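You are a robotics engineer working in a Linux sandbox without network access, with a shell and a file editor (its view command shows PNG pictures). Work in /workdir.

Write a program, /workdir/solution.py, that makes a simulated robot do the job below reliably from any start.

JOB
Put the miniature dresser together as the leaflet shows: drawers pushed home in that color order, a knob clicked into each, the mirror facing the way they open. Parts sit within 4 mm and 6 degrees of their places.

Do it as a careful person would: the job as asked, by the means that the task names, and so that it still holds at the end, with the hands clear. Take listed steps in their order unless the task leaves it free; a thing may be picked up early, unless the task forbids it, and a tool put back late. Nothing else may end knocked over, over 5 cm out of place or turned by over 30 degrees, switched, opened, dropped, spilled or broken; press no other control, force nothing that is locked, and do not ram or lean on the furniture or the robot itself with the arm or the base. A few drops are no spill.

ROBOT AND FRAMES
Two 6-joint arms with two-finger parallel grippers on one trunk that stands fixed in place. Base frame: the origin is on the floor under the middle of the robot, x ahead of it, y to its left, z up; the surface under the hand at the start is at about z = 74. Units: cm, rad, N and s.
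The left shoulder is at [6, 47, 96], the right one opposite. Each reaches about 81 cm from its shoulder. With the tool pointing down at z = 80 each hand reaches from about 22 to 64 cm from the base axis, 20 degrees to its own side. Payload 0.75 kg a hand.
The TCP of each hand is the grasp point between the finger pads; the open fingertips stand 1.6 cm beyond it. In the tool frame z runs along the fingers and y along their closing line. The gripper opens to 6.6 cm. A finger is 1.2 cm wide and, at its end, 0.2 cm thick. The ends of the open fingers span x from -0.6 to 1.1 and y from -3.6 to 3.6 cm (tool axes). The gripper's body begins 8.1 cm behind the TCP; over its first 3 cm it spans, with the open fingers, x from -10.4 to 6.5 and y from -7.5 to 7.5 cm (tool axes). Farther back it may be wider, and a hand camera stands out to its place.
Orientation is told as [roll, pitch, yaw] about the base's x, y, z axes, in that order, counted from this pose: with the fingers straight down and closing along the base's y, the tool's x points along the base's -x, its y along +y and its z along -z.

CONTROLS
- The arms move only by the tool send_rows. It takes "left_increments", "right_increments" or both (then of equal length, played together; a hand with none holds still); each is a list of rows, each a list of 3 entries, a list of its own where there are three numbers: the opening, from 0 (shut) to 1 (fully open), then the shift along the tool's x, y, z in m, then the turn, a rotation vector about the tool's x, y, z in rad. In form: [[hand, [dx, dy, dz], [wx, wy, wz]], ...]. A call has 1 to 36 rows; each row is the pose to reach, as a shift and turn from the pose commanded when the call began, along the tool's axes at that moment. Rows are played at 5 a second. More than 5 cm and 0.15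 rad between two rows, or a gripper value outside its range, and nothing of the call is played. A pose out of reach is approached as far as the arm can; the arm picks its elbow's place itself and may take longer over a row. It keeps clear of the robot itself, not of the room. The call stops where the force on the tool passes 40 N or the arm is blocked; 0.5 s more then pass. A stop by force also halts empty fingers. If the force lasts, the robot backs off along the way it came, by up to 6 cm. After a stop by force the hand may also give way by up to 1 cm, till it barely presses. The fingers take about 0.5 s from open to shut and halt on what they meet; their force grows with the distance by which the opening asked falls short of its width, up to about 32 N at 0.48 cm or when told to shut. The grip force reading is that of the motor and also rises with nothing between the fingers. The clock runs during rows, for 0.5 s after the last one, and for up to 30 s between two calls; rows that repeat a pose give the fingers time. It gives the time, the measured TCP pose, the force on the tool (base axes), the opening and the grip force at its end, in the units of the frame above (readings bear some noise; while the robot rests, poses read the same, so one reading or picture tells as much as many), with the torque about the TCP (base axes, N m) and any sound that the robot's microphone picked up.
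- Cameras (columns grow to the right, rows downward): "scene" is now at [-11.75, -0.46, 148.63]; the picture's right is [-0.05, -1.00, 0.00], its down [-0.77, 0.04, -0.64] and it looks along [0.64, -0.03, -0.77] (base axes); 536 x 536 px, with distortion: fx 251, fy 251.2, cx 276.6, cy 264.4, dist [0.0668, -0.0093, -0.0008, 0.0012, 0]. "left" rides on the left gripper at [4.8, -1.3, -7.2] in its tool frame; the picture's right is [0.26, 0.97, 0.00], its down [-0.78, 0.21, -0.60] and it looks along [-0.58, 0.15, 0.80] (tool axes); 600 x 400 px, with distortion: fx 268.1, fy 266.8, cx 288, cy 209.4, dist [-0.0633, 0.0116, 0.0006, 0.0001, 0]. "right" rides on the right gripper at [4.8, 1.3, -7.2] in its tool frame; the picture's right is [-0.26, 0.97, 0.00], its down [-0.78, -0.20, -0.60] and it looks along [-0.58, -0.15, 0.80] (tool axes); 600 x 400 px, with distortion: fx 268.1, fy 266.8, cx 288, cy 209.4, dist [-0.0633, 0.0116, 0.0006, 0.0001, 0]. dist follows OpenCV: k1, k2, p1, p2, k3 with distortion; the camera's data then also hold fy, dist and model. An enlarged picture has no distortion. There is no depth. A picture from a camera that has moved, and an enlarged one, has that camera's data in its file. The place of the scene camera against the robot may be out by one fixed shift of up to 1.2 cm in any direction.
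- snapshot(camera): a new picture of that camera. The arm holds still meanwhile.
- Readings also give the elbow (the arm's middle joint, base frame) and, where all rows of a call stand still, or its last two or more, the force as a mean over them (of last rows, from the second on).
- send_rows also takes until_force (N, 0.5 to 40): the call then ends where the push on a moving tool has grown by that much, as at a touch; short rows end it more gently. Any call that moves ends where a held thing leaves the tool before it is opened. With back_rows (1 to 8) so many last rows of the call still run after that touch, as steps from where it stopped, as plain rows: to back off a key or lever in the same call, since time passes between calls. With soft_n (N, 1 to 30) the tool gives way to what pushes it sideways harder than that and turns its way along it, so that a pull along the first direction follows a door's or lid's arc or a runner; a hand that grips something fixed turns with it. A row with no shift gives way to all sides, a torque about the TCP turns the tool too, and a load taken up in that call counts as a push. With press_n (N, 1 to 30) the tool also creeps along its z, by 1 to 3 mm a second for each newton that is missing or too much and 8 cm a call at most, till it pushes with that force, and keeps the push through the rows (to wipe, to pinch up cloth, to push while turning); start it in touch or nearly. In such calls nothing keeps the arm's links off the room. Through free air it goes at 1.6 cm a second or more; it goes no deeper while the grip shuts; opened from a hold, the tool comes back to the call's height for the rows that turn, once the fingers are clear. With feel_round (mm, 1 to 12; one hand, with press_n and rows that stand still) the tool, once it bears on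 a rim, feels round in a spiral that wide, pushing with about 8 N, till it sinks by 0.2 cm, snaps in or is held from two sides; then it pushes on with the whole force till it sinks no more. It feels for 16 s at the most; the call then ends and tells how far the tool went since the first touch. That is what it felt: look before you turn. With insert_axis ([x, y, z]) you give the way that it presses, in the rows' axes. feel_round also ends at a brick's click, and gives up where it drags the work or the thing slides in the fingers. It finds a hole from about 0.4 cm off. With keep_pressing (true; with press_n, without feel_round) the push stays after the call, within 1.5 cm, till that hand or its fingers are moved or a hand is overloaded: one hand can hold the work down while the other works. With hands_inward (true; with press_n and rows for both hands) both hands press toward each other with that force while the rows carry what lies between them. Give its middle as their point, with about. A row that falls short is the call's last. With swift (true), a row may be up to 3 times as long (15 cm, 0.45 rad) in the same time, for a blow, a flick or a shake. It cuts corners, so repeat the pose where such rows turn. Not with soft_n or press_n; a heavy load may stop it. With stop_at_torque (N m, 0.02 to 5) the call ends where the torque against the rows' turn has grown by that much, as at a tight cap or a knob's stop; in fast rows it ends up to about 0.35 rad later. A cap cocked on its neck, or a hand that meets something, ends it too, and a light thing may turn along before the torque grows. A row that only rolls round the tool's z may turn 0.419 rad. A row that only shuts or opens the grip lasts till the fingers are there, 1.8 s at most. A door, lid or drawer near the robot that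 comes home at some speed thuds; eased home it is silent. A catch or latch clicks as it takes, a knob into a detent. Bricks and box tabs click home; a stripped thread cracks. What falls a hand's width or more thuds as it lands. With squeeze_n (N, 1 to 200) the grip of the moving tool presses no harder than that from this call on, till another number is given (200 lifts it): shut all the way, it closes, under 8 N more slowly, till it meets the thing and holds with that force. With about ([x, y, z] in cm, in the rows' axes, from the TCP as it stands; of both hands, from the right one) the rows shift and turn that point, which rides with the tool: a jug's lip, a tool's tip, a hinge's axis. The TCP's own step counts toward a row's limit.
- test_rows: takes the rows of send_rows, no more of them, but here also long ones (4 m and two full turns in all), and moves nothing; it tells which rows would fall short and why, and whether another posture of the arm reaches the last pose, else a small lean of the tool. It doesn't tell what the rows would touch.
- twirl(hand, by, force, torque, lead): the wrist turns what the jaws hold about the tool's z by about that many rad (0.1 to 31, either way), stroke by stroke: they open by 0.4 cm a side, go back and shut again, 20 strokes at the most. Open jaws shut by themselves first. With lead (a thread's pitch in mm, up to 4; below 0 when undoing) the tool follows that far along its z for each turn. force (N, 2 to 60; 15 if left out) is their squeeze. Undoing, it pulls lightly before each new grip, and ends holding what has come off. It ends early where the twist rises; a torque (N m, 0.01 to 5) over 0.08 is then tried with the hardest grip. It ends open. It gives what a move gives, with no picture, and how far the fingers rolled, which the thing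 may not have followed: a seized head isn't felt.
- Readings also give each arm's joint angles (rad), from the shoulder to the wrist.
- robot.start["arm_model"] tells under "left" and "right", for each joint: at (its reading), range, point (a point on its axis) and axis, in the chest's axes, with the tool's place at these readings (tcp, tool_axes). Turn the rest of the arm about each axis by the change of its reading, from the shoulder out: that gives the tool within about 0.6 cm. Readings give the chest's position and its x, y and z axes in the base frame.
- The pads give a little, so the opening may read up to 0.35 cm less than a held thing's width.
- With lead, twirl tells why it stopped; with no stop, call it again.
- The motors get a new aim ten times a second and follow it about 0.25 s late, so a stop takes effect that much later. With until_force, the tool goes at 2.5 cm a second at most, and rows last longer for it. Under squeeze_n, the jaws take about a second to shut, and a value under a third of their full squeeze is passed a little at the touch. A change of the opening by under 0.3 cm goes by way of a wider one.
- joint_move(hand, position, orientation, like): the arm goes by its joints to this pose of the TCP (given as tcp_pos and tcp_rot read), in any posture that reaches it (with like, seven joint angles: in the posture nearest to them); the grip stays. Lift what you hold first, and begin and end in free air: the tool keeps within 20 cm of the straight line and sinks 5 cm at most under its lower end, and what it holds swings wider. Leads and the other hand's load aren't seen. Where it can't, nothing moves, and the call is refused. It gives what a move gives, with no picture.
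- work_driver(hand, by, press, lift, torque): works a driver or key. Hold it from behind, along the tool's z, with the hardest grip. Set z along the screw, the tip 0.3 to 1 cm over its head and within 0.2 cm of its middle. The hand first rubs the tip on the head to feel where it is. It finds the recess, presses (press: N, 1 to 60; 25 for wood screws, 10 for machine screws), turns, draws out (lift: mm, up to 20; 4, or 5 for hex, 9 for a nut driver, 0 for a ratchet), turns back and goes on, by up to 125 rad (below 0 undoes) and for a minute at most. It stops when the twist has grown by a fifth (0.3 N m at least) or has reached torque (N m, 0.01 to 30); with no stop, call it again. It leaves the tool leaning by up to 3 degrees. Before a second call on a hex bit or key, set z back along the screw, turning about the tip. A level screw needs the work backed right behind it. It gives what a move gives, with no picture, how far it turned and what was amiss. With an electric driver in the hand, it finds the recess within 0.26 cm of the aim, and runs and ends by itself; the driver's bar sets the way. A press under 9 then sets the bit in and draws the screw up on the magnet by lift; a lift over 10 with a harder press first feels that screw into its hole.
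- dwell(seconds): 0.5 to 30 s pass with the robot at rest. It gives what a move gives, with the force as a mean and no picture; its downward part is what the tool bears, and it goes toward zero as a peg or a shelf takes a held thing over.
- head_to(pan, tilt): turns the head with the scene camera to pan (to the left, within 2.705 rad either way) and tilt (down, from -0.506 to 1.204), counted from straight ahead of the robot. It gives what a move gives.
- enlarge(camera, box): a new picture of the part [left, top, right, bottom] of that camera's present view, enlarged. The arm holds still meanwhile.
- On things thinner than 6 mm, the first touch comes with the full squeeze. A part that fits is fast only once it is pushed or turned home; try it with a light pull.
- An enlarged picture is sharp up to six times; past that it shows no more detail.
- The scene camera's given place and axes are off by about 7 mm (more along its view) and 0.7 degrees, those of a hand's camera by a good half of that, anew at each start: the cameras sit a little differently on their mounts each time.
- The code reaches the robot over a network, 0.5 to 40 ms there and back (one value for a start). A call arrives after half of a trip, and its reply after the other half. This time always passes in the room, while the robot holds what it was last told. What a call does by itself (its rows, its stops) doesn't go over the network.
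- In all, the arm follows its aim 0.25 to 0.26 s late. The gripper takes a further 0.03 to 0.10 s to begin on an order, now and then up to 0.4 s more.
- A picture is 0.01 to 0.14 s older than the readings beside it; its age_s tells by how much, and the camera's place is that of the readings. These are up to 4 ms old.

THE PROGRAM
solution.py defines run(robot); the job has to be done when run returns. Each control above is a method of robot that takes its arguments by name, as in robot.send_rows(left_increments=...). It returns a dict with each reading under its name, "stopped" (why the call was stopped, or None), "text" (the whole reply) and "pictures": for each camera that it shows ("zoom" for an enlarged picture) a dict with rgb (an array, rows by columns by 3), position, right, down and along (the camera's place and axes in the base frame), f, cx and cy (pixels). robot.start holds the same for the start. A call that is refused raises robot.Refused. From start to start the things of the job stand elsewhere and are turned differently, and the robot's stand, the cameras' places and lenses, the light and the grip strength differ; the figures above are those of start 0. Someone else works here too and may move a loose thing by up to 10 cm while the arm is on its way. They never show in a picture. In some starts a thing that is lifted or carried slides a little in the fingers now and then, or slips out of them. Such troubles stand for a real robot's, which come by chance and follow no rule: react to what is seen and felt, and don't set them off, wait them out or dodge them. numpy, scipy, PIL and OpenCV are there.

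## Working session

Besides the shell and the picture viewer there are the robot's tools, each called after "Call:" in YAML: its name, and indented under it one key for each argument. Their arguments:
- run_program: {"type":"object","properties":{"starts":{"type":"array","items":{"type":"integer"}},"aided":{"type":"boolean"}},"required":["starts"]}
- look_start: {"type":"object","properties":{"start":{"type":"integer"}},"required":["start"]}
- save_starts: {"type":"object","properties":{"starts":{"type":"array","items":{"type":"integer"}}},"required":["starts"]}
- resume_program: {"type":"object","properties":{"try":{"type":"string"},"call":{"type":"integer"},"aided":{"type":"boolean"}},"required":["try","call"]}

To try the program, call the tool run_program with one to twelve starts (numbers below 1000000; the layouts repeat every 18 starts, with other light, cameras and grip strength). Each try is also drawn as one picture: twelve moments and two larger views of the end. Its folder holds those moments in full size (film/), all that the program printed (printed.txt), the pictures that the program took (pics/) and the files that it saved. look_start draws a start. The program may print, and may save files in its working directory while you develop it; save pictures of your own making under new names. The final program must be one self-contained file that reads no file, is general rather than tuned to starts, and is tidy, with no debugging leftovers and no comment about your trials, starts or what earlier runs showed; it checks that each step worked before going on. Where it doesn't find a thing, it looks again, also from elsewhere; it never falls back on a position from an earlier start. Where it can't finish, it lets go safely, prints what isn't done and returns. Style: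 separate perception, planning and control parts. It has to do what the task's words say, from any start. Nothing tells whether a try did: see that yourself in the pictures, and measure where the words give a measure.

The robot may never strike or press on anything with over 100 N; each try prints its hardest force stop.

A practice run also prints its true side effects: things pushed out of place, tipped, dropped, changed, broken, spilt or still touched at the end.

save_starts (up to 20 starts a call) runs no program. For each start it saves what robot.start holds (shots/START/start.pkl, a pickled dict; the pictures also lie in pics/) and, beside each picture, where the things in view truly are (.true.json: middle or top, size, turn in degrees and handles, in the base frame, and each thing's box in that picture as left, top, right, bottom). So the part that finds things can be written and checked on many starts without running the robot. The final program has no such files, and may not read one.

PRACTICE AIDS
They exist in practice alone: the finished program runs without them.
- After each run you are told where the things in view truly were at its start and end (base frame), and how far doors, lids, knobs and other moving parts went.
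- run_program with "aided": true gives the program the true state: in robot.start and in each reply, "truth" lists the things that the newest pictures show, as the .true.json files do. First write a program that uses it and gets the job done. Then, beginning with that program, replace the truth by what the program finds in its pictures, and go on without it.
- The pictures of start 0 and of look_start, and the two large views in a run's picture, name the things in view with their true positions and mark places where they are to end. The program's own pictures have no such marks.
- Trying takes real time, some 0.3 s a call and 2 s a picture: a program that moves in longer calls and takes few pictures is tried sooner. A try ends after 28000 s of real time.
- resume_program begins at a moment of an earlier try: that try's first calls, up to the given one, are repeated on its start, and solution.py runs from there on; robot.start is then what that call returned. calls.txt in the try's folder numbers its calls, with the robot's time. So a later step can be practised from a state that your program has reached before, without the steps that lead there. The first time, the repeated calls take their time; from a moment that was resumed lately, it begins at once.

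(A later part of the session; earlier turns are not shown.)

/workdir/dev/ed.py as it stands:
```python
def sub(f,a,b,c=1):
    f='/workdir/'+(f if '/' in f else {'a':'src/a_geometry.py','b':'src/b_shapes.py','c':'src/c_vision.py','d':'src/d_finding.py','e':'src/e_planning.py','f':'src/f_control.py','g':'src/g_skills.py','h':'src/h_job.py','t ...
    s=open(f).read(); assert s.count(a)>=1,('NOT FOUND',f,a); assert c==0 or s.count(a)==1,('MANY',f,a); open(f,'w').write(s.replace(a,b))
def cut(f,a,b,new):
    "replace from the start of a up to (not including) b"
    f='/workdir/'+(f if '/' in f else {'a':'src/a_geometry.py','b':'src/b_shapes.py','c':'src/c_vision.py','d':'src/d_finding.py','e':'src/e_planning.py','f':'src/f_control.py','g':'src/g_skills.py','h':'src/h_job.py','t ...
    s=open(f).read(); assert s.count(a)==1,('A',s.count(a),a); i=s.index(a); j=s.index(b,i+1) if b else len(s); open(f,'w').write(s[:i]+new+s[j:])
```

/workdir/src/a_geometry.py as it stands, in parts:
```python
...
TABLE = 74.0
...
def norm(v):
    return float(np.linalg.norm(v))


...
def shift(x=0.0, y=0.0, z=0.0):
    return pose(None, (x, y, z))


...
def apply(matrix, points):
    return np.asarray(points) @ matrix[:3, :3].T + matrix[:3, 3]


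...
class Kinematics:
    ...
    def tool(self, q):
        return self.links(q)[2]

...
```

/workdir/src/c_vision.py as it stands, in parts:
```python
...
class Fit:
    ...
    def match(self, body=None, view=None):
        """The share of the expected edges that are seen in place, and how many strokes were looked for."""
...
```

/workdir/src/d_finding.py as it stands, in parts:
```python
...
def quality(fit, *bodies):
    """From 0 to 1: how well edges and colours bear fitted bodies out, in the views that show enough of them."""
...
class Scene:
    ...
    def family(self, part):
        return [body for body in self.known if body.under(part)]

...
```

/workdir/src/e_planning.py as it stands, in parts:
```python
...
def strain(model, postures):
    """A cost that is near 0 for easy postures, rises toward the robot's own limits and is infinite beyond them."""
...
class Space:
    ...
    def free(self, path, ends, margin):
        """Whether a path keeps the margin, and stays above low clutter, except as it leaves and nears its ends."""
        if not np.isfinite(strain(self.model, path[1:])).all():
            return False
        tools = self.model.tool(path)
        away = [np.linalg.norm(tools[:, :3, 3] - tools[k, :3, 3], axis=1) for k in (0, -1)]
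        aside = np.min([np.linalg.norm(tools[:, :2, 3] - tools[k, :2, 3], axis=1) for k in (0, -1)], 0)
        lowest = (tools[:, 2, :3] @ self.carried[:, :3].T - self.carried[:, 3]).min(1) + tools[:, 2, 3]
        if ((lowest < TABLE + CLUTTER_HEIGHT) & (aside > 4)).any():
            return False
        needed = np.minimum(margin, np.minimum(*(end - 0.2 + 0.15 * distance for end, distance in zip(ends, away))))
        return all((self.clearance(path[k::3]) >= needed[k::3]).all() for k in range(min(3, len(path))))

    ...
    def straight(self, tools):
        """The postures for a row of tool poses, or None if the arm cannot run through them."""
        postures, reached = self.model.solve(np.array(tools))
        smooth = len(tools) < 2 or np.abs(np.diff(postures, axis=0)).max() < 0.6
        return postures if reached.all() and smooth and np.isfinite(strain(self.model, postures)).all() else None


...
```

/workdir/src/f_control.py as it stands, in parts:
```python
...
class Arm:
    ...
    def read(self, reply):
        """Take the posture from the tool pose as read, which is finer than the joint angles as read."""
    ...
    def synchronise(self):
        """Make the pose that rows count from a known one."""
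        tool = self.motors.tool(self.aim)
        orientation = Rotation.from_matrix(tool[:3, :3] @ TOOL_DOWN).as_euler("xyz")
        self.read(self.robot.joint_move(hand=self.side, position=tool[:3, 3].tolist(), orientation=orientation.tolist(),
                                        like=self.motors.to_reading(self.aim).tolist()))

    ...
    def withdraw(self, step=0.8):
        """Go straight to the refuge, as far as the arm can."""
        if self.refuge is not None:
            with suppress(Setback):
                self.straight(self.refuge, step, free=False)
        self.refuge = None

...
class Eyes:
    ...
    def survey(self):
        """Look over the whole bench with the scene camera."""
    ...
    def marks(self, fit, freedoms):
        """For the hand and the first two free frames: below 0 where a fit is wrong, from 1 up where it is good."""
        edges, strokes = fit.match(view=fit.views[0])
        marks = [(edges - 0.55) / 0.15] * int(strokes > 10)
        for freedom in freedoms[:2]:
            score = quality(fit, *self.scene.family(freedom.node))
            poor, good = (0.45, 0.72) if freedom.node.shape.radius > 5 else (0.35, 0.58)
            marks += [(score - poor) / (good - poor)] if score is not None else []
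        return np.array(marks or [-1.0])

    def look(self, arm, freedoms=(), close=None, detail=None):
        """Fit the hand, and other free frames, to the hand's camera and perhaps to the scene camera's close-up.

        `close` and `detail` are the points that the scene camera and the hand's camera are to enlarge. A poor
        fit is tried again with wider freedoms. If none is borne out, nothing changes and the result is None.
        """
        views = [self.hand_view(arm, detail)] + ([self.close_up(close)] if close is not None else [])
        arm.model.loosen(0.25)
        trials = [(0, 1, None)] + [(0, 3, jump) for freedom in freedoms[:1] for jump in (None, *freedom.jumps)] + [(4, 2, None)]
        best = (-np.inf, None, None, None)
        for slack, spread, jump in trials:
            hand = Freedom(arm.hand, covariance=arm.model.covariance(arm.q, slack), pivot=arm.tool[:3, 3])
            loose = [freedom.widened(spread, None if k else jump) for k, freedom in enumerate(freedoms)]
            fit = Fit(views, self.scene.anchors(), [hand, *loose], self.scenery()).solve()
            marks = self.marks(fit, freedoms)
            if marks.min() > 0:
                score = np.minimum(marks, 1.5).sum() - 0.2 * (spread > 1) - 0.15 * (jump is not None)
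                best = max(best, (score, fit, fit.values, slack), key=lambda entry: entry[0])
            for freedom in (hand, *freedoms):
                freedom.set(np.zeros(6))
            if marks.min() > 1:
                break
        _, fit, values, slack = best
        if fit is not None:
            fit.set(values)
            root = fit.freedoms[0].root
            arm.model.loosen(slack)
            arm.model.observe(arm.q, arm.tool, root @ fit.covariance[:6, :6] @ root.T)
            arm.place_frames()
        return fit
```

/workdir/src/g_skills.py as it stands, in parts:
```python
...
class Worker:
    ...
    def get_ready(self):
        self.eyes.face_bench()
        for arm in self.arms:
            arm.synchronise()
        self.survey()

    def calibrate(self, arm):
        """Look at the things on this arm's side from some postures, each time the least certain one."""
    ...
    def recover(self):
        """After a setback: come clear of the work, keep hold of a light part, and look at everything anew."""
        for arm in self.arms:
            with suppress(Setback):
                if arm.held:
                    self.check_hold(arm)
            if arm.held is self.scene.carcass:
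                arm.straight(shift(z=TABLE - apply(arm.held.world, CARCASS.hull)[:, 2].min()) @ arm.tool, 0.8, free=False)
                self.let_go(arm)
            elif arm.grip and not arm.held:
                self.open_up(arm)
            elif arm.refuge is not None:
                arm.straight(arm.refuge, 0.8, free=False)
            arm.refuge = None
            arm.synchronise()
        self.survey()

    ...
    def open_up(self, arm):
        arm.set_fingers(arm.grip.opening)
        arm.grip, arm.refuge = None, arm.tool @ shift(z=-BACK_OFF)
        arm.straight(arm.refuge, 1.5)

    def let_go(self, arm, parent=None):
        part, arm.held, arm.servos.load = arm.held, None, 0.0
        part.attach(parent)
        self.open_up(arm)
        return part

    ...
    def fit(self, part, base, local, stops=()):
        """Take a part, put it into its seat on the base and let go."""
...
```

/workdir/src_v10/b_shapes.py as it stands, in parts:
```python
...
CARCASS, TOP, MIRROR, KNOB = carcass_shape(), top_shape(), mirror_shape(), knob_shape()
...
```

```bash
cd /workdir; cat src/b*; grep -n "^def \|^class \|^[A-Z_, ]* = " src/a* | cut -c1-170
```

```text
# ======================================================================================
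# Shapes of the parts
# ======================================================================================

UNKNOWN, BENCH, MAHOGANY, OAK, COPPER, CREAM, GREEN, TEAL, BLUE, ROBOT, HOLE, GLASS, STEEL = range(13)


class Piece:
    """A convex solid swept between two outlines, with its face planes and its edges."""

    def __init__(self, lower, upper, material, round_sides=False, rims=(True, True)):
        lower, upper = np.asarray(lower, float), np.asarray(upper, float)
        self.material, self.points = material, np.vstack([lower, upper])
        self.centre = self.points.mean(0)
        self.radius = np.linalg.norm(self.points - self.centre, axis=1).max()
        after, above = np.roll(lower, -1, 0), np.roll(upper, -1, 0)
        cap = np.cross(lower - lower.mean(0), after - lower.mean(0)).sum(0)
        normals = unit(np.vstack([np.cross(above - lower, upper - after), cap, cap]))
        anchors = np.vstack([(lower + after + upper + above) / 4, lower.mean(0), upper.mean(0)])
        normals *= np.sign(((anchors - self.centre) * normals).sum(1))[:, None]
        self.normals, self.offsets = normals, (normals * anchors).sum(1)
        sides, count = normals[:-2], len(lower)
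        before = np.roll(sides, 1, 0)
        smooth = (sides * before).sum(1) > (0.0 if round_sides else 0.85)
        edges = [(lower, upper, sides, before, smooth)]
        for ring, following, normal, sharp in ((lower, after, normals[-2], rims[0]), (upper, above, normals[-1], rims[1])):
            if sharp:
                edges.append((ring, following, sides, np.tile(normal, (count, 1)), np.zeros(count, bool)))
        self.edges = [np.concatenate(column) for column in zip(*edges)]


def prism(outline, axis, low, high, material, **options):
    """An outline in the two other axes (in rising order), drawn out along an axis."""
    outline = np.asarray(outline, float)
    return Piece(np.insert(outline, axis, low, 1), np.insert(outline, axis, high, 1), material, **options)


def block(xs, ys, zs, material):
    return prism([(xs[0], ys[0]), (xs[1], ys[0]), (xs[1], ys[1]), (xs[0], ys[1])], 2, zs[0], zs[1], material)


def ellipse(a, b, centre=(0, 0), count=16):
    angles = (np.arange(count) + 0.5) * 2 * np.pi / count
    return np.c_[np.cos(angles) * a, np.sin(angles) * b] + centre


def rounded(half_x, half_y, radius, centre=(0, 0), steps=3):
    corners = [(1, 1), (-1, 1), (-1, -1), (1, -1)]
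    return np.array([(sx * (half_x - radius) + radius * math.cos(a), sy * (half_y - radius) + radius * math.sin(a))
                     for k, (sx, sy) in enumerate(corners)
                     for a in (k + np.arange(steps + 1) / steps) * np.pi / 2]) + centre


def lathe(profile, material, centre=(0, 0), count=16):
    """A turned solid about a vertical axis; the profile lists (height, radius)."""
    rings = [np.insert(ellipse(r, r, centre, count), 2, z, 1) for z, r in profile]
    return [Piece(rings[k], rings[k + 1], material, round_sides=True)
            for k in range(len(rings) - 1) if profile[k + 1][0] > profile[k][0]]


def mark(outline, axis, level, outward, material=HOLE):
    """A hole or an inlay, drawn as a film on a face."""
    return prism(outline, axis, level - 0.01 * outward, level + 0.004 * outward, material, round_sides=True, rims=(False, True))


def balance(points, up):
    """The direction, near the given one, that points up when these points have come to rest on a level."""
    planes, centre = ConvexHull(points).equations, (points.min(0) + points.max(0)) / 2
    for _ in range(2):
        up = -planes[(planes[:, :3] @ up / (planes[:, :3] @ centre + planes[:, 3])).argmax(), :3]
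    return up


class Shape:
    """The pieces that a camera sees, and the boxes (low corner, high corner) that a hand must keep off.

    A stance is a way of resting on the bench: the shape's own direction that then points up, and the
    angle after which it looks the same again when it is turned on the spot. The usual stances come first.
    """

    def __init__(self, name, pieces, boxes=None, stances=(), usual=1, paints=None):
        self.name, self.pieces, self.usual = name, pieces, usual
        self.paints = paints or (pieces[0].material,)
        self.points = np.vstack([piece.points for piece in pieces])
        self.low, self.high = self.points.min(0), self.points.max(0)
        self.centre, self.radius = (self.low + self.high) / 2, norm(self.high - self.low) / 2
        self.hull = self.points[ConvexHull(self.points).vertices]
        self.stances = [(balance(self.hull, np.asarray(up, float)), period) for up, period in stances]
        self.boxes = np.array([(self.low, self.high)] if boxes is None else boxes, float)
        self.edges = [np.concatenate(column) for column in zip(*(piece.edges for piece in pieces))]


# The carcass stands on its origin; x runs across it, y toward its back.
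WALL_IN, WALL_OUT, FRONT, BACK, FLOOR, CROWN = 5.42, 6.3, -4.75, 4.27, 4.28, 22.58
GROOVES, GROOVE_WIDTH = (8.8, 13.5, 18.2), 0.62
BAYS = (6.27, 10.98, 15.68, 20.38)
DOWELS = [(x, y) for x in (-5.86, 5.86) for y in (-2.85, 2.85)]
DEPTH, DRAWER_PLAY, LEG_Y, OVERHANG = 8.9, 0.5, 4.16, 0.7
BOSS_Y, BOSS_TOP, PLATE = 1.15, 2.4, 0.79
PEG, TAB = 0.79, 1.2
COLOUR_ORDER = (("cream", CREAM), ("green", GREEN), ("teal", TEAL), ("blue", BLUE))


def carcass_shape():
    pieces = [prism(rounded(6.68, 5.08, 0.3, steps=1), 2, 3.56, FLOOR, MAHOGANY),
              block((-WALL_OUT, WALL_OUT), (BACK, BACK + 0.5), (FLOOR, CROWN), OAK)]
    cuts = [FLOOR] + [z + way * GROOVE_WIDTH / 2 for z in GROOVES for way in (-1, 1)] + [CROWN]
    leg = [(0, 0.6), (0.37, 0.75), (0.79, 0.5), (2.16, 0.91), (2.88, 0.63), (3.56, 0.89)]
    for side in (-1, 1):
        pieces.append(block((side * 5.83, side * WALL_OUT), (FRONT, BACK), (FLOOR, CROWN), MAHOGANY))
        pieces += [block((side * WALL_IN, side * 5.83), (FRONT, BACK), cuts[k:k + 2], MAHOGANY) for k in (0, 2, 4, 6)]
        for y in (-LEG_Y, LEG_Y):
            pieces += lathe(leg, MAHOGANY, (side * 5.6, y), 10)
    for spot in DOWELS:
        pieces += lathe([(CROWN, 0.31), (CROWN + 0.4, 0.31), (CROWN + 0.77, 0.14)], OAK, spot, 10)
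    return Shape("carcass", pieces, [((-6.7, -5.1, 0), (6.7, 5.1, FLOOR)), ((-WALL_OUT, BACK, FLOOR), (WALL_OUT, BACK + 0.5, CROWN)),
                                     ((-WALL_OUT, FRONT, FLOOR), (-WALL_IN, BACK, CROWN + 0.5)),
                                     ((WALL_IN, FRONT, FLOOR), (WALL_OUT, BACK, CROWN + 0.5))],
                 stances=[(up, 360) for up in (Z, -Y, X, -X, Y)], paints=(MAHOGANY, OAK))


def drawer_shape(name, paint):
    """The origin is the middle of the front; the axes are those of the carcass."""
    pieces = [block((-5.3, 5.3), (0, 0.9), (-2, 2), paint), mark(ellipse(0.33, 0.33, count=12), 1, 0, -1),
              block((-5.2, 5.2), (0.9, 8.6), (-1.99, -1.59), OAK), block((-5, 5), (8.48, DEPTH), (-1.8, 1.69), paint)]
    pieces += [block((side * 5.2, side * 4.8), (0.9, 8.6), (-1.59, 1.7), paint) for side in (-1, 1)]
    boxes = [((-5.3, 0, -2), (5.3, 0.9, 2)), ((-5.2, 0, -2), (5.2, DEPTH, -1.6)), ((-5.2, 8.5, -2), (5.2, DEPTH, 1.7)),
             ((-5.2, 0, -2), (-4.8, DEPTH, 1.7)), ((4.8, 0, -2), (5.2, DEPTH, 1.7))]
    return Shape(name, pieces, boxes, stances=[(up, 360) for up in (-Y, Z, -Z, X, -X, Y)])


def top_shape():
    pieces = [prism(rounded(7, 5.45, 0.5), 2, 0, PLATE, MAHOGANY),
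              prism(rounded(3.48, 1.15, 0.45, (0, BOSS_Y)), 2, PLATE, BOSS_TOP, MAHOGANY),
              mark(rounded(1.67, 0.32, 0.3, (0, BOSS_Y)), 2, BOSS_TOP, 1)]
    pieces += [mark(ellipse(0.34, 0.34, spot, 12), 2, level, way) for spot in DOWELS for level, way in ((PLATE, 1), (0, -1))]
    return Shape("top", pieces, [((-7, -5.45, 0), (7, 5.45, PLATE)), ((-3.5, BOSS_Y - 1.15, PLATE), (3.5, BOSS_Y + 1.15, BOSS_TOP))],
                 stances=[(Z, 360), ((0, -0.3, -1), 360), (-Z, 360)])


def mirror_shape():
    """The origin is the end of the tab; the glass faces -y."""
    centre = (0, 4.63)
    return Shape("mirror", [prism(ellipse(2.9, 3.47, centre, 32), 1, -0.355, 0.355, COPPER),
                            mark(ellipse(2.29, 2.83, centre, 32), 1, -0.355, -1, GLASS),
                            block((-2, 2), (-0.355, 0.355), (TAB, 2.0), COPPER), block((-1.5, 1.5), (-0.2, 0.2), (0, TAB), COPPER)],
                 stances=[(-Y, 360), (Y, 360)], usual=2)


def knob_shape():
    """The origin is where the peg meets the flange."""
    return Shape("knob", lathe([(-PEG, 0.195), (0.1 - PEG, 0.297), (0, 0.297)], STEEL, count=12)
                 + lathe([(0, 0.65), (0.2, 0.65), (0.41, 0.4), (0.71, 0.4), (0.91, 0.856), (1.72, 0.856), (1.97, 0.61)], COPPER, count=20),
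                 stances=[(Z, 0), (-Z, 0), ((1, 0, -0.1), 360)], usual=3, paints=(COPPER,))


# Where the parts belong: in the carcass's frame, and for a knob in its drawer's.
SHELF_SEATS = [shift(0, BACK - DEPTH / 2, z) for z in GROOVES]
DRAWER_SEATS = [shift(0, BACK - DEPTH, z) for z in reversed(BAYS)]
TOP_SEAT, MIRROR_SEAT, KNOB_SEAT = shift(z=CROWN), shift(0, BOSS_Y + 0.1, CROWN + BOSS_TOP - TAB), spin(X, np.pi / 2)

HOLDER_HOLES, HOLDER_HEIGHT = [(x, y) for x in (-2.5, 2.5) for y in (-2.5, 2.5)], 1.2
RACK_SLOTS, RACK_HEIGHT = (-8.88, -2.88, 3.12, 9.12), 1.6
EDGE_BEFORE_RACK, SILL_BEHIND_RACK, SILL_HEIGHT = 20.5, 14.6, 11.0

CARCASS, TOP, MIRROR, KNOB = carcass_shape(), top_shape(), mirror_shape(), knob_shape()
DRAWERS = [drawer_shape(name, paint) for name, paint in COLOUR_ORDER]
SHELF = Shape("shelf", [prism(rounded(5.75, DEPTH / 2, 0.23, steps=1), 2, -0.25, 0.25, OAK)], stances=[(Z, 180)])
RACK = Shape("rack", [block((-10.47, 10.47), (-6.6, 6.6), (0, RACK_HEIGHT), OAK)], stances=[(Z, 360)])
HOLDER = Shape("holder", [block((-4.19, 4.19), (-4.19, 4.19), (0, HOLDER_HEIGHT), OAK)]
               + [mark(ellipse(0.34, 0.34, spot, 12), 2, HOLDER_HEIGHT, 1) for spot in HOLDER_HOLES], stances=[(Z, 90)])
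# The bench has its origin on its front edge, the window sill on the bench under its lip. Leaflets lean on it, left of the rack.
WORKTOP = Shape("bench", [block((0, 54), (-90, 90), (-3, 0), BENCH)], [((-3, -120, -10), (70, 120, 0))])
SILL = Shape("sill", [block((0, 16), (-100, 22), (SILL_HEIGHT - 1.2, SILL_HEIGHT), UNKNOWN)],
             [((0, -120, SILL_HEIGHT - 1.2), (30, 120, SILL_HEIGHT)), ((2, -120, 0), (30, 120, SILL_HEIGHT))])
LEAFLETS, LEAFLETS_ON_SILL = Shape("leaflets", [block((0, 15), (9.5, 120), (0, 30), UNKNOWN)]), shift(z=SILL_HEIGHT) @ spin(Y, 0.26)

# The hand, in the tool frame. A finger's sections are (z, lowest x, highest x, inner y, outer y).
FINGER_SECTIONS = np.array([(1.59, -0.18, 0.85, 0.0, 0.1), (-2.68, -1.65, 1.67, 0.4, 2.1), (-5.5, -2.65, 2.43, 0.68, 2.74), (-8.1, -2.2, 2.4, 0.7, 2.8)])
PINCH = np.array([0.33, 0.0, 1.6])


def finger_shape(side):
    rings = [[(a, side * i, z), (b, side * i, z), (b, side * o, z), (a, side * o, z)] for z, a, b, i, o in FINGER_SECTIONS]
    return Shape("finger", [Piece(rings[k], rings[k + 1], ROBOT) for k in range(len(rings) - 1)])


FINGERS = {side: finger_shape(side) for side in (-1, 1)}
PALM = Shape("palm", [prism([(-1.8, -7.7), (1.8, -7.7), (3.2, 0), (1.8, 7.7), (-1.8, 7.7), (-3.2, 0)], 2, -11.2, -8.1, ROBOT),
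                      block((-3, 3), (-3, 3), (-21, -11.2), ROBOT), block((-10.6, -3), (-2.6, 2.6), (-16, -10), ROBOT)])
LENS = Shape("lens", [block((-1.3, 1.3), (-1.3, 3.0), (-2.4, -0.3), ROBOT)])
LIMB = Shape("limb", [block((-3.5, 3.5), (-3.5, 3.5), (-3, 33), ROBOT)])
16:X, Y, Z = np.eye(3)
17:TABLE = 74.0
20:def unit(v):
25:def norm(v):
29:def skew(v):
33:def turn(vector):
42:def turn_vector(matrix):
46:def pose(rotation=None, position=(0, 0, 0)):
54:def shift(x=0.0, y=0.0, z=0.0):
58:def spin(axis, angle):
62:def inverse(matrix):
66:def trued(matrix):
72:def apply(matrix, points):
76:def frame(z_axis, x_hint, position=(0, 0, 0)):
83:def moved(matrix, step):
88:def difference(target, source):
93:def gap(a, b):
99:def apply_each(matrices, points):
104:def line(start, end, step=1.5, turn_step=0.1):
111:def heading(vector):
115:def wrap(angle):
123:UPPER_ARM, ELBOW_OFFSET, FOREARM, HAND = math.hypot(6, 30), math.atan2(6, 30), 30.0, 20.0
124:FLANGE = np.array([[0, 0, 1], [0, 1, 0], [-1, 0, 0]], float)
125:TOOL_DOWN = np.diag([-1.0, 1.0, -1.0])
126:JOINT_LOW = np.array([-2.9, -1.7, ELBOW_OFFSET + 0.2, -2.95, 0.2, -2.95])
127:JOINT_HIGH = np.array([2.9, 1.15, 2.95, 2.95, 2.1, 2.95])
130:def axis_turns(axis, angles):
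140:class Kinematics:
```

```bash
cd /workdir; cat dev/tail.py; cat dev/dry.py
```

```text
# ================= DEV TAIL =================
import pickle, io, time, base64, traceback, zlib
np.set_printoptions(precision=2, suppress=True, linewidth=170)
_G = globals()
_print = print
def print(*a, **k):
    with open('trace.txt', 'a') as f: _print(*a, file=f)
    if not str(a[0]).startswith('  ') and not (str(a[0]).startswith('== ') and DEV.get('quiet') and not str(a[0]).startswith('== end')): _print(*a)
def _ids():
    d = {}
    for k, v in _G.items():
        if isinstance(v, Shape) or (isinstance(v, type) and v.__module__ == Shape.__module__): d[id(v)] = k
    for i, v in enumerate(DRAWERS): d[id(v)] = 'DRAWERS[%d]' % i
    for i, v in FINGERS.items(): d[id(v)] = 'FINGERS[%d]' % i
    return d
def dumps(obj, pictures=False):
    ids = _ids()
    class P(pickle.Pickler):
        def persistent_id(self, o):
            if isinstance(o, Proxy): return '_ROBOT'
            if not pictures and isinstance(o, np.ndarray) and o.ndim == 3 and o.dtype == np.uint8 and o.shape[0] > 100: return 'np.zeros(%s,np.uint8)' % (o.shape,)
            return ids.get(id(o))
    f = io.BytesIO(); P(f).dump(obj); return zlib.compress(f.getvalue(), 1)
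def loads(b):
    class U(pickle.Unpickler):
        def persistent_load(self, k): return eval(k, _G)
    return U(io.BytesIO(zlib.decompress(b))).load()
_ROBOT = None

class Proxy:
    def __init__(s, robot, n=0):
        s.robot, s.n, s.start, s.Refused, s.t, s.truth, s.pics, s.log = robot, n, robot.start, robot.Refused, 0, None, 0, []
    def __getattr__(s, name):
        def call(**k):
            r = getattr(s.robot, name)(**k); s.n += 1; s.t = r.get('t', s.t); s.last = r
            if r.get('truth'): s.truth = r['truth']
            s.log.append((s.n, name, k, {a: b for a, b in r.items() if a not in ('pictures', 'arm_model')}))
            if any('out of reach' in a for a in r): print('   #%d REACH' % s.n, [b for a, b in r.items() if 'out of reach' in a])
            if r.get('stopped'): print('   #%d STOP %s' % (s.n, r['stopped']))
            for l in r.get('text', '').split('\n'):
                if l and name not in ('enlarge', 'snapshot') and not l.startswith(('t:', 'left', 'right', 'chest', 'head', 'stopped', 'truth', 'stops so far')): print('   #%d TEXT' % s.n, l[:200])
            return r
        return call
def draw(view, bodies, scenery, sc=1, gain=1.3):
    im = cv2.resize(np.clip(view.image[..., ::-1] * gain, 0, 255).astype(np.uint8), None, fx=sc, fy=sc, interpolation=cv2.INTER_CUBIC)
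    for b in bodies:
        o = Outline(view, b, scenery)
        if not len(o.edge): continue
        o.measure(4); q = (np.minimum(o.strength / .5, 1) * np.exp(-.5 * (o.found / 1.2) ** 2)).max(1)
        for p, n, l, g in zip(o.pixels, o.across, o.length, q):
            t = n[::-1] * (1, -1) * l * .3; f = lambda v: tuple(int(x) for x in ((v + .5) * sc - .5) * 16)
            cv2.line(im, f(p - t), f(p + t), (0, 255, 0) if g > .45 else (255, 0, 255), 1, cv2.LINE_AA, 4)
    return im
def where(b):
    w = b.world
    return '%s %s z%s x%s' % (b.name, b.middle.round(1), w[:3, 2].round(2), w[:3, 0].round(2))
def wrap_method(cls, name, before=None, after=None):
    f = getattr(cls, name)
    def g(self, *a, **k):
        c = before(self, *a, **k) if before else None
        r = f(self, *a, **k)
        if after: after(self, r, c, *a, **k)
        return r
    setattr(cls, name, g)
_RAW = []
def _view_after(self, r, c, picture, *a, **k): _RAW.append(picture)
wrap_method(View, '__init__', None, _view_after)
def _look_before(self, arm, freedoms=(), *a, **k):
    _RAW.clear(); return dumps((_JOB, arm, freedoms, a, k)), arm.tool.copy(), time.time(), [f.node.world for f in freedoms]
def _look_after(self, fit, c, arm, freedoms=(), *a, **k):
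    n = _ROBOT.n; d = difference(arm.tool, c[1])
    s = '   #%d look %s %s hand %.2f %.1f' % (n, arm.side[0], 'FAIL' if fit is None else ' '.join('%.2f/%d' % fit.match(view=v) for v in fit.views), norm(d[:3]), np.degrees(norm(d[3:])))
    for f, w in zip(freedoms, c[3]):
        g = gap(f.node.local, f.prior); s += ' | %s q%.2f %.2f %.1f' % (f.node.name, (quality(fit, *self.scene.family(f.node)) or -1) if fit and f.node.shape else 0, g[0], np.degrees(g[1]))
    print(s, ' %.1fs' % (time.time() - c[2]), 'WIDE' * bool(fit and freedoms and fit.freedoms[1].root[0, 0] > 1.1 * freedoms[0].root[0, 0]))
    raw = list(_RAW)
    open('l%04d.pk' % n, 'wb').write(pickle.dumps((c[0], [dict(p, rgb=cv2.imencode('.jpg', np.asarray(p['rgb']), [1, 97])[1]) for p in raw], _ROBOT.truth)))
    views = fit.views if fit else [View(p, cam) for p, cam in zip(raw, (arm.camera, self.camera))]
    ims = [draw(v, self.scene.anchors(), self.scenery()) for v in views]
    cv2.imwrite('l%04d.jpg' % n, np.hstack([cv2.resize(i, (i.shape[1] * 400 // i.shape[0], 400), interpolation=cv2.INTER_AREA) for i in ims]))
wrap_method(Eyes, 'look', _look_before, _look_after)
_PANO = []
wrap_method(Eyes, 'panorama', None, lambda self, r, c: _PANO.append(r))
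def _survey_before(self): _RAW.clear(); return dumps(_JOB), {b: b.world for b in self.scene.known}, time.time()
def _survey_after(self, r, c):
    n, S = _ROBOT.n, self.scene; v = _PANO.pop()
    open('s%04d.pk' % n, 'wb').write(pickle.dumps((c[0], [dict(p, rgb=cv2.imencode('.jpg', np.asarray(p['rgb']), [1, 97])[1]) for p in _RAW], _ROBOT.truth)))
    cv2.imwrite('s%04d.jpg' % n, draw(v, S.anchors(), self.scenery()))
    print('   #%d survey missing %s moved %s %.1fs' % (n, [p.name for p in S.parts if p not in S.known],
          [(p.name, round(norm(p.world[:3, 3] - c[1][p][:3, 3]), 1)) for p in S.loose() if p in c[1] and norm(p.world[:3, 3] - c[1][p][:3, 3]) > .4], time.time() - c[2]))
wrap_method(Eyes, 'survey', _survey_before, _survey_after)
def _plan_after(self, m, c, part, *a, **k):
    t = m.start @ m.grip.tool; e = m.end @ m.grip.tool
    print('   plan %s %s last=%s from %s along %s to %s along %s cam %s %.1fs' % (part.name, m.arm.side, m.last, t[:3, 3].round(0), t[:3, 2], e[:3, 3].round(0), e[:3, 2], e[:3, 0], time.time() - c))
wrap_method(Worker, 'plan', lambda *a, **k: time.time(), _plan_after)
wrap_method(Arm, 'set_fingers', None, lambda self, r, c, *a, **k: print('   #%d fingers %s -> %.2f' % (_ROBOT.n, a, self.width)))
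def _off(seat, part): return seat.offset(part) * [1, 1, 1, 57, 57, 57]
def _true(name): return [(t['centre'], t['yaw'], t['tilt']) for t in _ROBOT.truth or () if name in t['name']]
wrap_method(Worker, 'sight_seat', None, lambda self, r, c, arm, seat, *a, **k: print('        seen', _off(seat, arm.held)))
for _m in ('guide',):
    wrap_method(Worker, _m, None, lambda self, r, c, arm, seat, *a, _m=_m, **k: print('   #%d %s' % (_ROBOT.n, _m), _off(seat, arm.held), arm.reply[arm.side + '_ft_force'], 'w%.2f' % arm.width))
_SERVO = []
wrap_method(Arm, 'play', lambda self, aims, **k: (self.q.copy(), self.aim.copy()), lambda self, r, c, aims, **k: _SERVO.append((_ROBOT.n, self.side, c[0], c[1], np.array(aims), self.q.copy(), self.servos.load, r, self.reply[self.side + '_ft_force'])))
_FAILS = []
def checkpoint(job, index):
    open('c%02d.pk' % index, 'wb').write(pickle.dumps((_ROBOT.n, dumps(job))))
    pickle.dump((_SERVO, _ROBOT.log), open('log.pkl', 'wb'))
def run(robot):
    global _ROBOT, _JOB
    if DEV.get('state'):
        n, blob = pickle.loads(base64.b64decode(DEV['state'])); _ROBOT = Proxy(robot, n); _JOB = loads(blob)
    else:
        _ROBOT = Proxy(robot); _JOB = Job(_ROBOT)
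    t0 = time.time()
    try:
        if 'experiment' in _G: return experiment(_JOB)
        attempt = Job.attempt
        def logged(job, name, step):
            i = [n for n, _, _ in job.steps()].index(name)
            if i >= DEV.get('stop', 99) or time.time() - t0 > DEV.get('limit', 4200): raise KeyboardInterrupt
            if not job.worker.setbacks: checkpoint(job, i)
            else: checkpoint(job, 50 + len(_FAILS)); _FAILS.append(i)
            print('== %d %s  #%d t=%.0f real=%.0f%s' % (i, name, _ROBOT.n, _ROBOT.t, time.time() - t0, ' c%d' % (49 + len(_FAILS)) if job.worker.setbacks else ''))
            attempt(job, name, step)
        Job.attempt = logged
        _JOB.run()
    except KeyboardInterrupt:
        pass
    except Exception:
        print(traceback.format_exc(limit=-4)[-900:])
    finally:
        checkpoint(_JOB, 99); print('== end #%d t=%.0f real=%.0f' % (_ROBOT.n, _ROBOT.t, time.time() - t0))
# dry run of the real Job on true layouts with a perfect robot and no cameras
exec(open('/workdir/dev/off.py').read())
LOG=[]
def play(self,aims,**k):
    rows,aims=self.rows(aims); self.q=aims[-1].copy(); self.aim=self.q.copy(); Arm.nrows+=len(rows)
    bad=~np.isfinite(strain(self.model,np.array(aims)))
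    if bad.any(): LOG.append('!strain(%s)'%sys._getframe(3).f_code.co_name)
    if self.opening>0 or self.grip is None: self.width=self.opening
    if self.held is not None and self.held.shape is KNOB and self.held.world[2,3]>79 and sys._getframe(4).f_code.co_name=='click_in': self.snaps+=1
    self.place_frames()
Arm.nrows=0; Arm.play=play; Servos.lag=lambda s,q,w:np.zeros(6); Servos.learn=lambda *a:None; Arm.synchronise=lambda s:None
def fingers(self,o,squeeze=200):
    self.opening=o; self.width=sys._getframe(1).f_locals['grip'].width if o==0 else o; self.place_frames()
Arm.set_fingers=fingers
Eyes.look=lambda *a,**k:True; Eyes.survey=lambda s:None; Eyes.search_by_hand=lambda *a:None
Worker.get_ready=lambda s:None; Worker.calibrate=lambda s,a:None
sd=Worker.sight_drawer
def sight_drawer(s,arm,d,seat,spread):
    if spread==.4: d.local=seat.frame.local
    return seat.offset(d)[2]
Worker.sight_drawer=sight_drawer
pl=Worker.plan
def plan(s,part,*a,**k):
    t=time.time(); m=pl(s,part,*a,**k); dt=time.time()-t
    LOG.append(part.name[:2]+m.arm.side[0].upper()+('' if m.last else '*')+('(%.0fs)'%dt if dt>8 else '')); return m
Worker.plan=plan
def dry(n,prep=None):
    job=make(n); job.robot.Refused=KeyError; S=job.scene; LOG.clear(); t=time.time(); Arm.nrows=0
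    for k in S.knobs:
        if k not in S.known: k.put(holder_places(S.holder)[S.knobs.index(k)]); S.known.append(k)
    if prep: prep(job)
    job.MOST_SETBACKS=1; job.run()
    print(n,'site',job.site.x,job.site.y,' '.join(LOG),'rows',Arm.nrows,'%.0fs'%(time.time()-t),flush=True)
    return job
if __name__=='__main__':
    for n in map(int,sys.argv[1:]): dry(n)
```

```bash
cd /workdir; cat dev/ed.py; cat > /tmp/e1.py <<'EOF'
exec(open('/workdir/dev/ed.py').read())
cut('g','''            if arm.held is self.scene.carcass:
                arm.straight(shift(z=TABLE''','''        self.survey()

    def leave_off''','''            if arm.held is self.scene.carcass:
                arm.refuge = shift(z=TABLE - apply(arm.held.world, CARCASS.hull)[:, 2].min()) @ arm.tool
                arm.withdraw()
                self.let_go(arm)
            elif arm.grip and not arm.held:
                self.open_up(arm)
            arm.withdraw()
            arm.synchronise()
''')
sub('g','''        arm.straight(arm.refuge, 1.5)
''','''        arm.withdraw(1.5)
''')
sub('e','''        if not np.isfinite(strain(self.model, path[1:])).all():
            return False
        tools = self.model.tool(path)
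        away = [np.linalg.norm(tools[:, :3, 3] - tools[k, :3, 3], axis=1) for k in (0, -1)]
''','''        tools, strained = self.model.tool(path), np.isinf(strain(self.model, path))
        away = [np.linalg.norm(tools[:, :3, 3] - tools[k, :3, 3], axis=1) for k in (0, -1)]
        if (strained & (away[0] > 5 * strained[0])).any():
            return False
''')
sub('f','''        for slack, spread, jump in trials:
''','''        for slack, spread, jump in trials:
            if jump is not None and settled:
                continue
''')
sub('f','''        best = (-np.inf, None, None, None)
''','''        best, settled = (-np.inf, None, None, None), False
''')
sub('f','''            if marks.min() > 1:
                break
''','''            settled |= marks.min() > 0 and marks[1] > 1
            if marks.min() > 1:
                break
''')
cut('f','''        edges, strokes = fit.match(view=fit.views[0])
''','''    def look(''','''        edges, strokes = fit.match(view=fit.views[0])
        marks = np.full(3, np.inf)
        if strokes > 10:
            marks[0] = (edges - 0.55) / 0.15
        for k, freedom in enumerate(freedoms[:2], 1):
            poor, good = (0.48, 0.72) if freedom.node.shape.radius > 5 else (0.35, 0.58)
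            if (score := quality(fit, *self.scene.family(freedom.node))) is not None:
                marks[k] = (score - poor) / (good - poor)
        return marks if np.isfinite(marks).any() else -marks

''')
sub('f','''score = np.minimum(marks, 1.5).sum() - 0.2''','''score = np.minimum(marks, 1.5)[np.isfinite(marks)].sum() - 0.2''')
EOF
python /tmp/e1.py; cat dev/off.py; cat dev/t64.py; sed -n 140,191p src/a*
```

```text
def sub(f,a,b,c=1):
    f='/workdir/'+(f if '/' in f else {'a':'src/a_geometry.py','b':'src/b_shapes.py','c':'src/c_vision.py','d':'src/d_finding.py','e':'src/e_planning.py','f':'src/f_control.py','g':'src/g_skills.py','h':'src/h_job.py','t':'dev/tail.py'}[f])
    s=open(f).read(); assert s.count(a)>=1,('NOT FOUND',f,a); assert c==0 or s.count(a)==1,('MANY',f,a); open(f,'w').write(s.replace(a,b))
def cut(f,a,b,new):
    "replace from the start of a up to (not including) b"
    f='/workdir/'+(f if '/' in f else {'a':'src/a_geometry.py','b':'src/b_shapes.py','c':'src/c_vision.py','d':'src/d_finding.py','e':'src/e_planning.py','f':'src/f_control.py','g':'src/g_skills.py','h':'src/h_job.py','t':'dev/tail.py'}[f])
    s=open(f).read(); assert s.count(a)==1,('A',s.count(a),a); i=s.index(a); j=s.index(b,i+1) if b else len(s); open(f,'w').write(s[:i]+new+s[j:])
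# offline planning on true layouts
exec(open('/workdir/dev/ld.py').read())
import copy
def truth_of(s):
    L=[t for f in sorted(glob.glob(f'/workdir/shots/{s}/pics/*.true.json')) for t in json.load(open(f))['things']]
    p=f'/workdir/runs/006_start{s}/survey.pkl'; out=[]
    if os.path.exists(p):
        t=pickle.load(open(p,'rb'))['truth']; L+=t if isinstance(t,list) else t['things']
    for t in L:
        if not any(u['name']==t['name'] and np.linalg.norm(np.array(u['centre'])-t['centre'])<1 for u in out): out.append(t)
    return out
class Fake:
    def __init__(s,n): s.start=pickle.load(open(f'/workdir/shots/{n}/start.pkl','rb'))
def park(W):
    for a in W.arms:
        a.q=a.motors.solve(pose(TOOL_DOWN,np.multiply(W.PARK,(1,-a.motors.sign,1))))[0]; a.aim=a.q.copy(); a.place_frames()
def make(n):
    job=Job(Fake(n)); S=job.scene; park(job.worker); knobs=iter(S.knobs)
    for t in truth_of(n):
        nm=t['name']; c=np.array(t['centre']); R=turn(Z*np.radians(t.get('yaw',0)))
        b=None
        if 'miniature' in nm:
            b=S.carcass
            if t['tilt']>45: R=R@turn(-X*np.radians(t['tilt']))
        elif 'dresser top' in nm: b=S.top
        elif 'drawer' in nm: b=[d for d in S.drawers if d.name in nm][0]; R=R@turn(-X*np.pi/2)
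        elif 'copper knob' in nm:
            b=next(knobs)
            if t['tilt']>170: R=R@turn(X*np.pi)
            elif t['tilt']>20: R=resting(KNOB,KNOB.stances[2][0],np.radians(t['yaw']),c)[:3,:3]
        elif 'mirror' in nm:
            b=S.mirror; S.rack.put(shift(c[0]+8.88,c[1],74)); S.holder.put(shift(c[0]+1.03,c[1]-14.5,74)); S.sill.put(shift(c[0]+8.88+14.6,c[1],74)); S.bench.put(shift(c[0]+8.88-20.5,0,74))
            for s,x in zip(S.shelves,RACK_SLOTS[1:]): s.put(S.rack.world@shift(x,0,.2+DEPTH/2)@spin(Z,-np.pi/2)@spin(X,-np.pi/2))
            S.known+=[S.rack,S.holder,S.sill,*S.shelves]
        if b: b.put(pose(R,c-R@b.shape.centre)); S.known.append(b)
    r=S.rack.world[:3,3]; C=S.CELLS
    S.bare=(C[...,0]>r[0]-19.8)&(C[...,0]<r[0]+15)&(C[...,1]>r[1]-25)&(Obstacles([S.rack,S.holder]).distance(np.insert(C,2,74.5,-1))>.8)
    S.clutter=[Frame(shift(r[0]+x,r[1]+y,74),None,Shape('clutter',[block((0,a),(0,b),(0,7.5),UNKNOWN)])) for x,y,a,b in ((-10,53,8,25),(1,57,11,22))]
    return job
# replay logged looks with the present look(); compare with what was logged
exec(open('/workdir/dev/ld.py').read())
import re
np.set_printoptions(precision=2,suppress=True,linewidth=200)
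def replay(r,n):
    job,arm,freedoms,a,k,truth=lk(r,n); W=job.worker; E=W.eyes; t=time.time()
    new=[]
    for f in freedoms:
        if f.node is arm.held: new.append(W.in_hand(arm,f.root[0,0]/.25))
        else:
            f.jumps=[(0,0,0,0,0,w*3.6*np.degrees(f.root[5,5])) for w in (-1,1)]; new.append(f)
    fit=E.look(arm,new,*a,**k)
    s='FAIL' if fit is None else '%.2f '%fit.match(view=fit.views[0])[0]+' | '.join('%s q%.2f %.2f %.1f'%(f.node.name,quality(fit,*E.scene.family(f.node)) or -1,gap(f.node.local,f.prior)[0],np.degrees(gap(f.node.local,f.prior)[1])) for f in new)+(' WIDE' if new and fit.freedoms[1].root[0,0]>1.1*new[0].root[0,0] else '')
    return s+' %.1fs'%(time.time()-t)
if __name__=='__main__':
  for r in sys.argv[1:]:
    for l in open(rd(r)+'/trace.txt'):
        m=re.match(r' +#(\d+) look',l)
        if m:
            qs=[(a,float(b)) for a,b in re.findall(r'(\w+) q([\d.]+)',l)][:2]
            if 'FAIL' in l or 'WIDE' in l or any(q<(0.58 if a in('knob','mirror') else .72) for a,q in qs):
                print(r[4:],re.sub(r'hand [\d.]+ [\d.]+','',l.strip())[:125]); print('        ->',replay(r,int(m[1])),flush=True)
class Kinematics:
    """Closed-form kinematics of one arm. All methods take single postures or arrays of them."""

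    def __init__(self, side, chest):
        self.side = side
        self.sign = 1.0 if side == "right" else -1.0
        self.shoulder = np.asarray(chest, float) + (6.0, -47.0 * self.sign, 0.0)

    def from_reading(self, angles):
        s = self.sign
        return np.asarray(angles, float)[[0, 1, 3, 4, 5, 6]] * (s, 1, 1, s, 1, s)

    def to_reading(self, q):
        s = self.sign
        return np.insert(q * (s, 1, 1, s, 1, s), 2, 0.0)

    def links(self, q):
        """Elbow point, wrist point, tool pose and the six joint axes."""
        q = np.asarray(q, float)
        waist = axis_turns(2, q[..., 0])
        elbow = self.shoulder + waist @ axis_turns(1, q[..., 1]) @ (6.0, 0.0, 30.0)
        forearm = waist @ axis_turns(1, q[..., 1] + q[..., 2] - np.pi / 2)
        wrist = elbow + FOREARM * forearm[..., 0]
        rolled = forearm @ axis_turns(0, q[..., 3])
        hand = rolled @ axis_turns(1, q[..., 4]) @ axis_turns(0, q[..., 5])
        tool = np.zeros(q.shape[:-1] + (4, 4))
        tool[..., :3, :3], tool[..., :3, 3], tool[..., 3, 3] = hand @ FLANGE, wrist + HAND * hand[..., 0], 1
        axes = np.stack([waist[..., 2], waist[..., 1], waist[..., 1], forearm[..., 0], rolled[..., 1], hand[..., 0]], -2)
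        return elbow, wrist, tool, axes

    def tool(self, q):
        return self.links(q)[2]

    def jacobian(self, q):
        elbow, wrist, tool, axes = self.links(q)
        pivots = np.array([self.shoulder, self.shoulder, elbow, wrist, wrist, wrist])
        return np.c_[np.cross(axes, tool[:3, 3] - pivots), axes].T

    def solve(self, tool):
        """Joint angles for tool poses (elbow up, wrist bent forward) and whether they are within reach."""
        tool = np.asarray(tool, float)
        wrist = tool[..., :3, 3] - HAND * tool[..., :3, 2] - self.shoulder
        out, up = np.hypot(wrist[..., 0], wrist[..., 1]), wrist[..., 2]
        cos = (out ** 2 + up ** 2 - UPPER_ARM ** 2 - FOREARM ** 2) / (2 * UPPER_ARM * FOREARM)
        bend = np.maximum(np.arccos(np.clip(cos, -1, 1)), 0.15)
        lean = np.arctan2(out, up) - np.arctan2(FOREARM * np.sin(bend), UPPER_ARM + FOREARM * np.cos(bend))
        waist = np.arctan2(wrist[..., 1], wrist[..., 0])
        forearm = axis_turns(2, waist) @ axis_turns(1, lean + bend - np.pi / 2)
        m = np.swapaxes(forearm, -1, -2) @ tool[..., :3, :3] @ FLANGE.T
        q = np.stack([waist, lean - ELBOW_OFFSET, bend + ELBOW_OFFSET, np.arctan2(m[..., 1, 0], -m[..., 2, 0]),
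                      np.arccos(np.clip(m[..., 0, 0], -1, 1)), np.arctan2(m[..., 0, 1], m[..., 0, 2])], -1)
        return q, ((q > JOINT_LOW) & (q < JOINT_HIGH)).all(-1)
```

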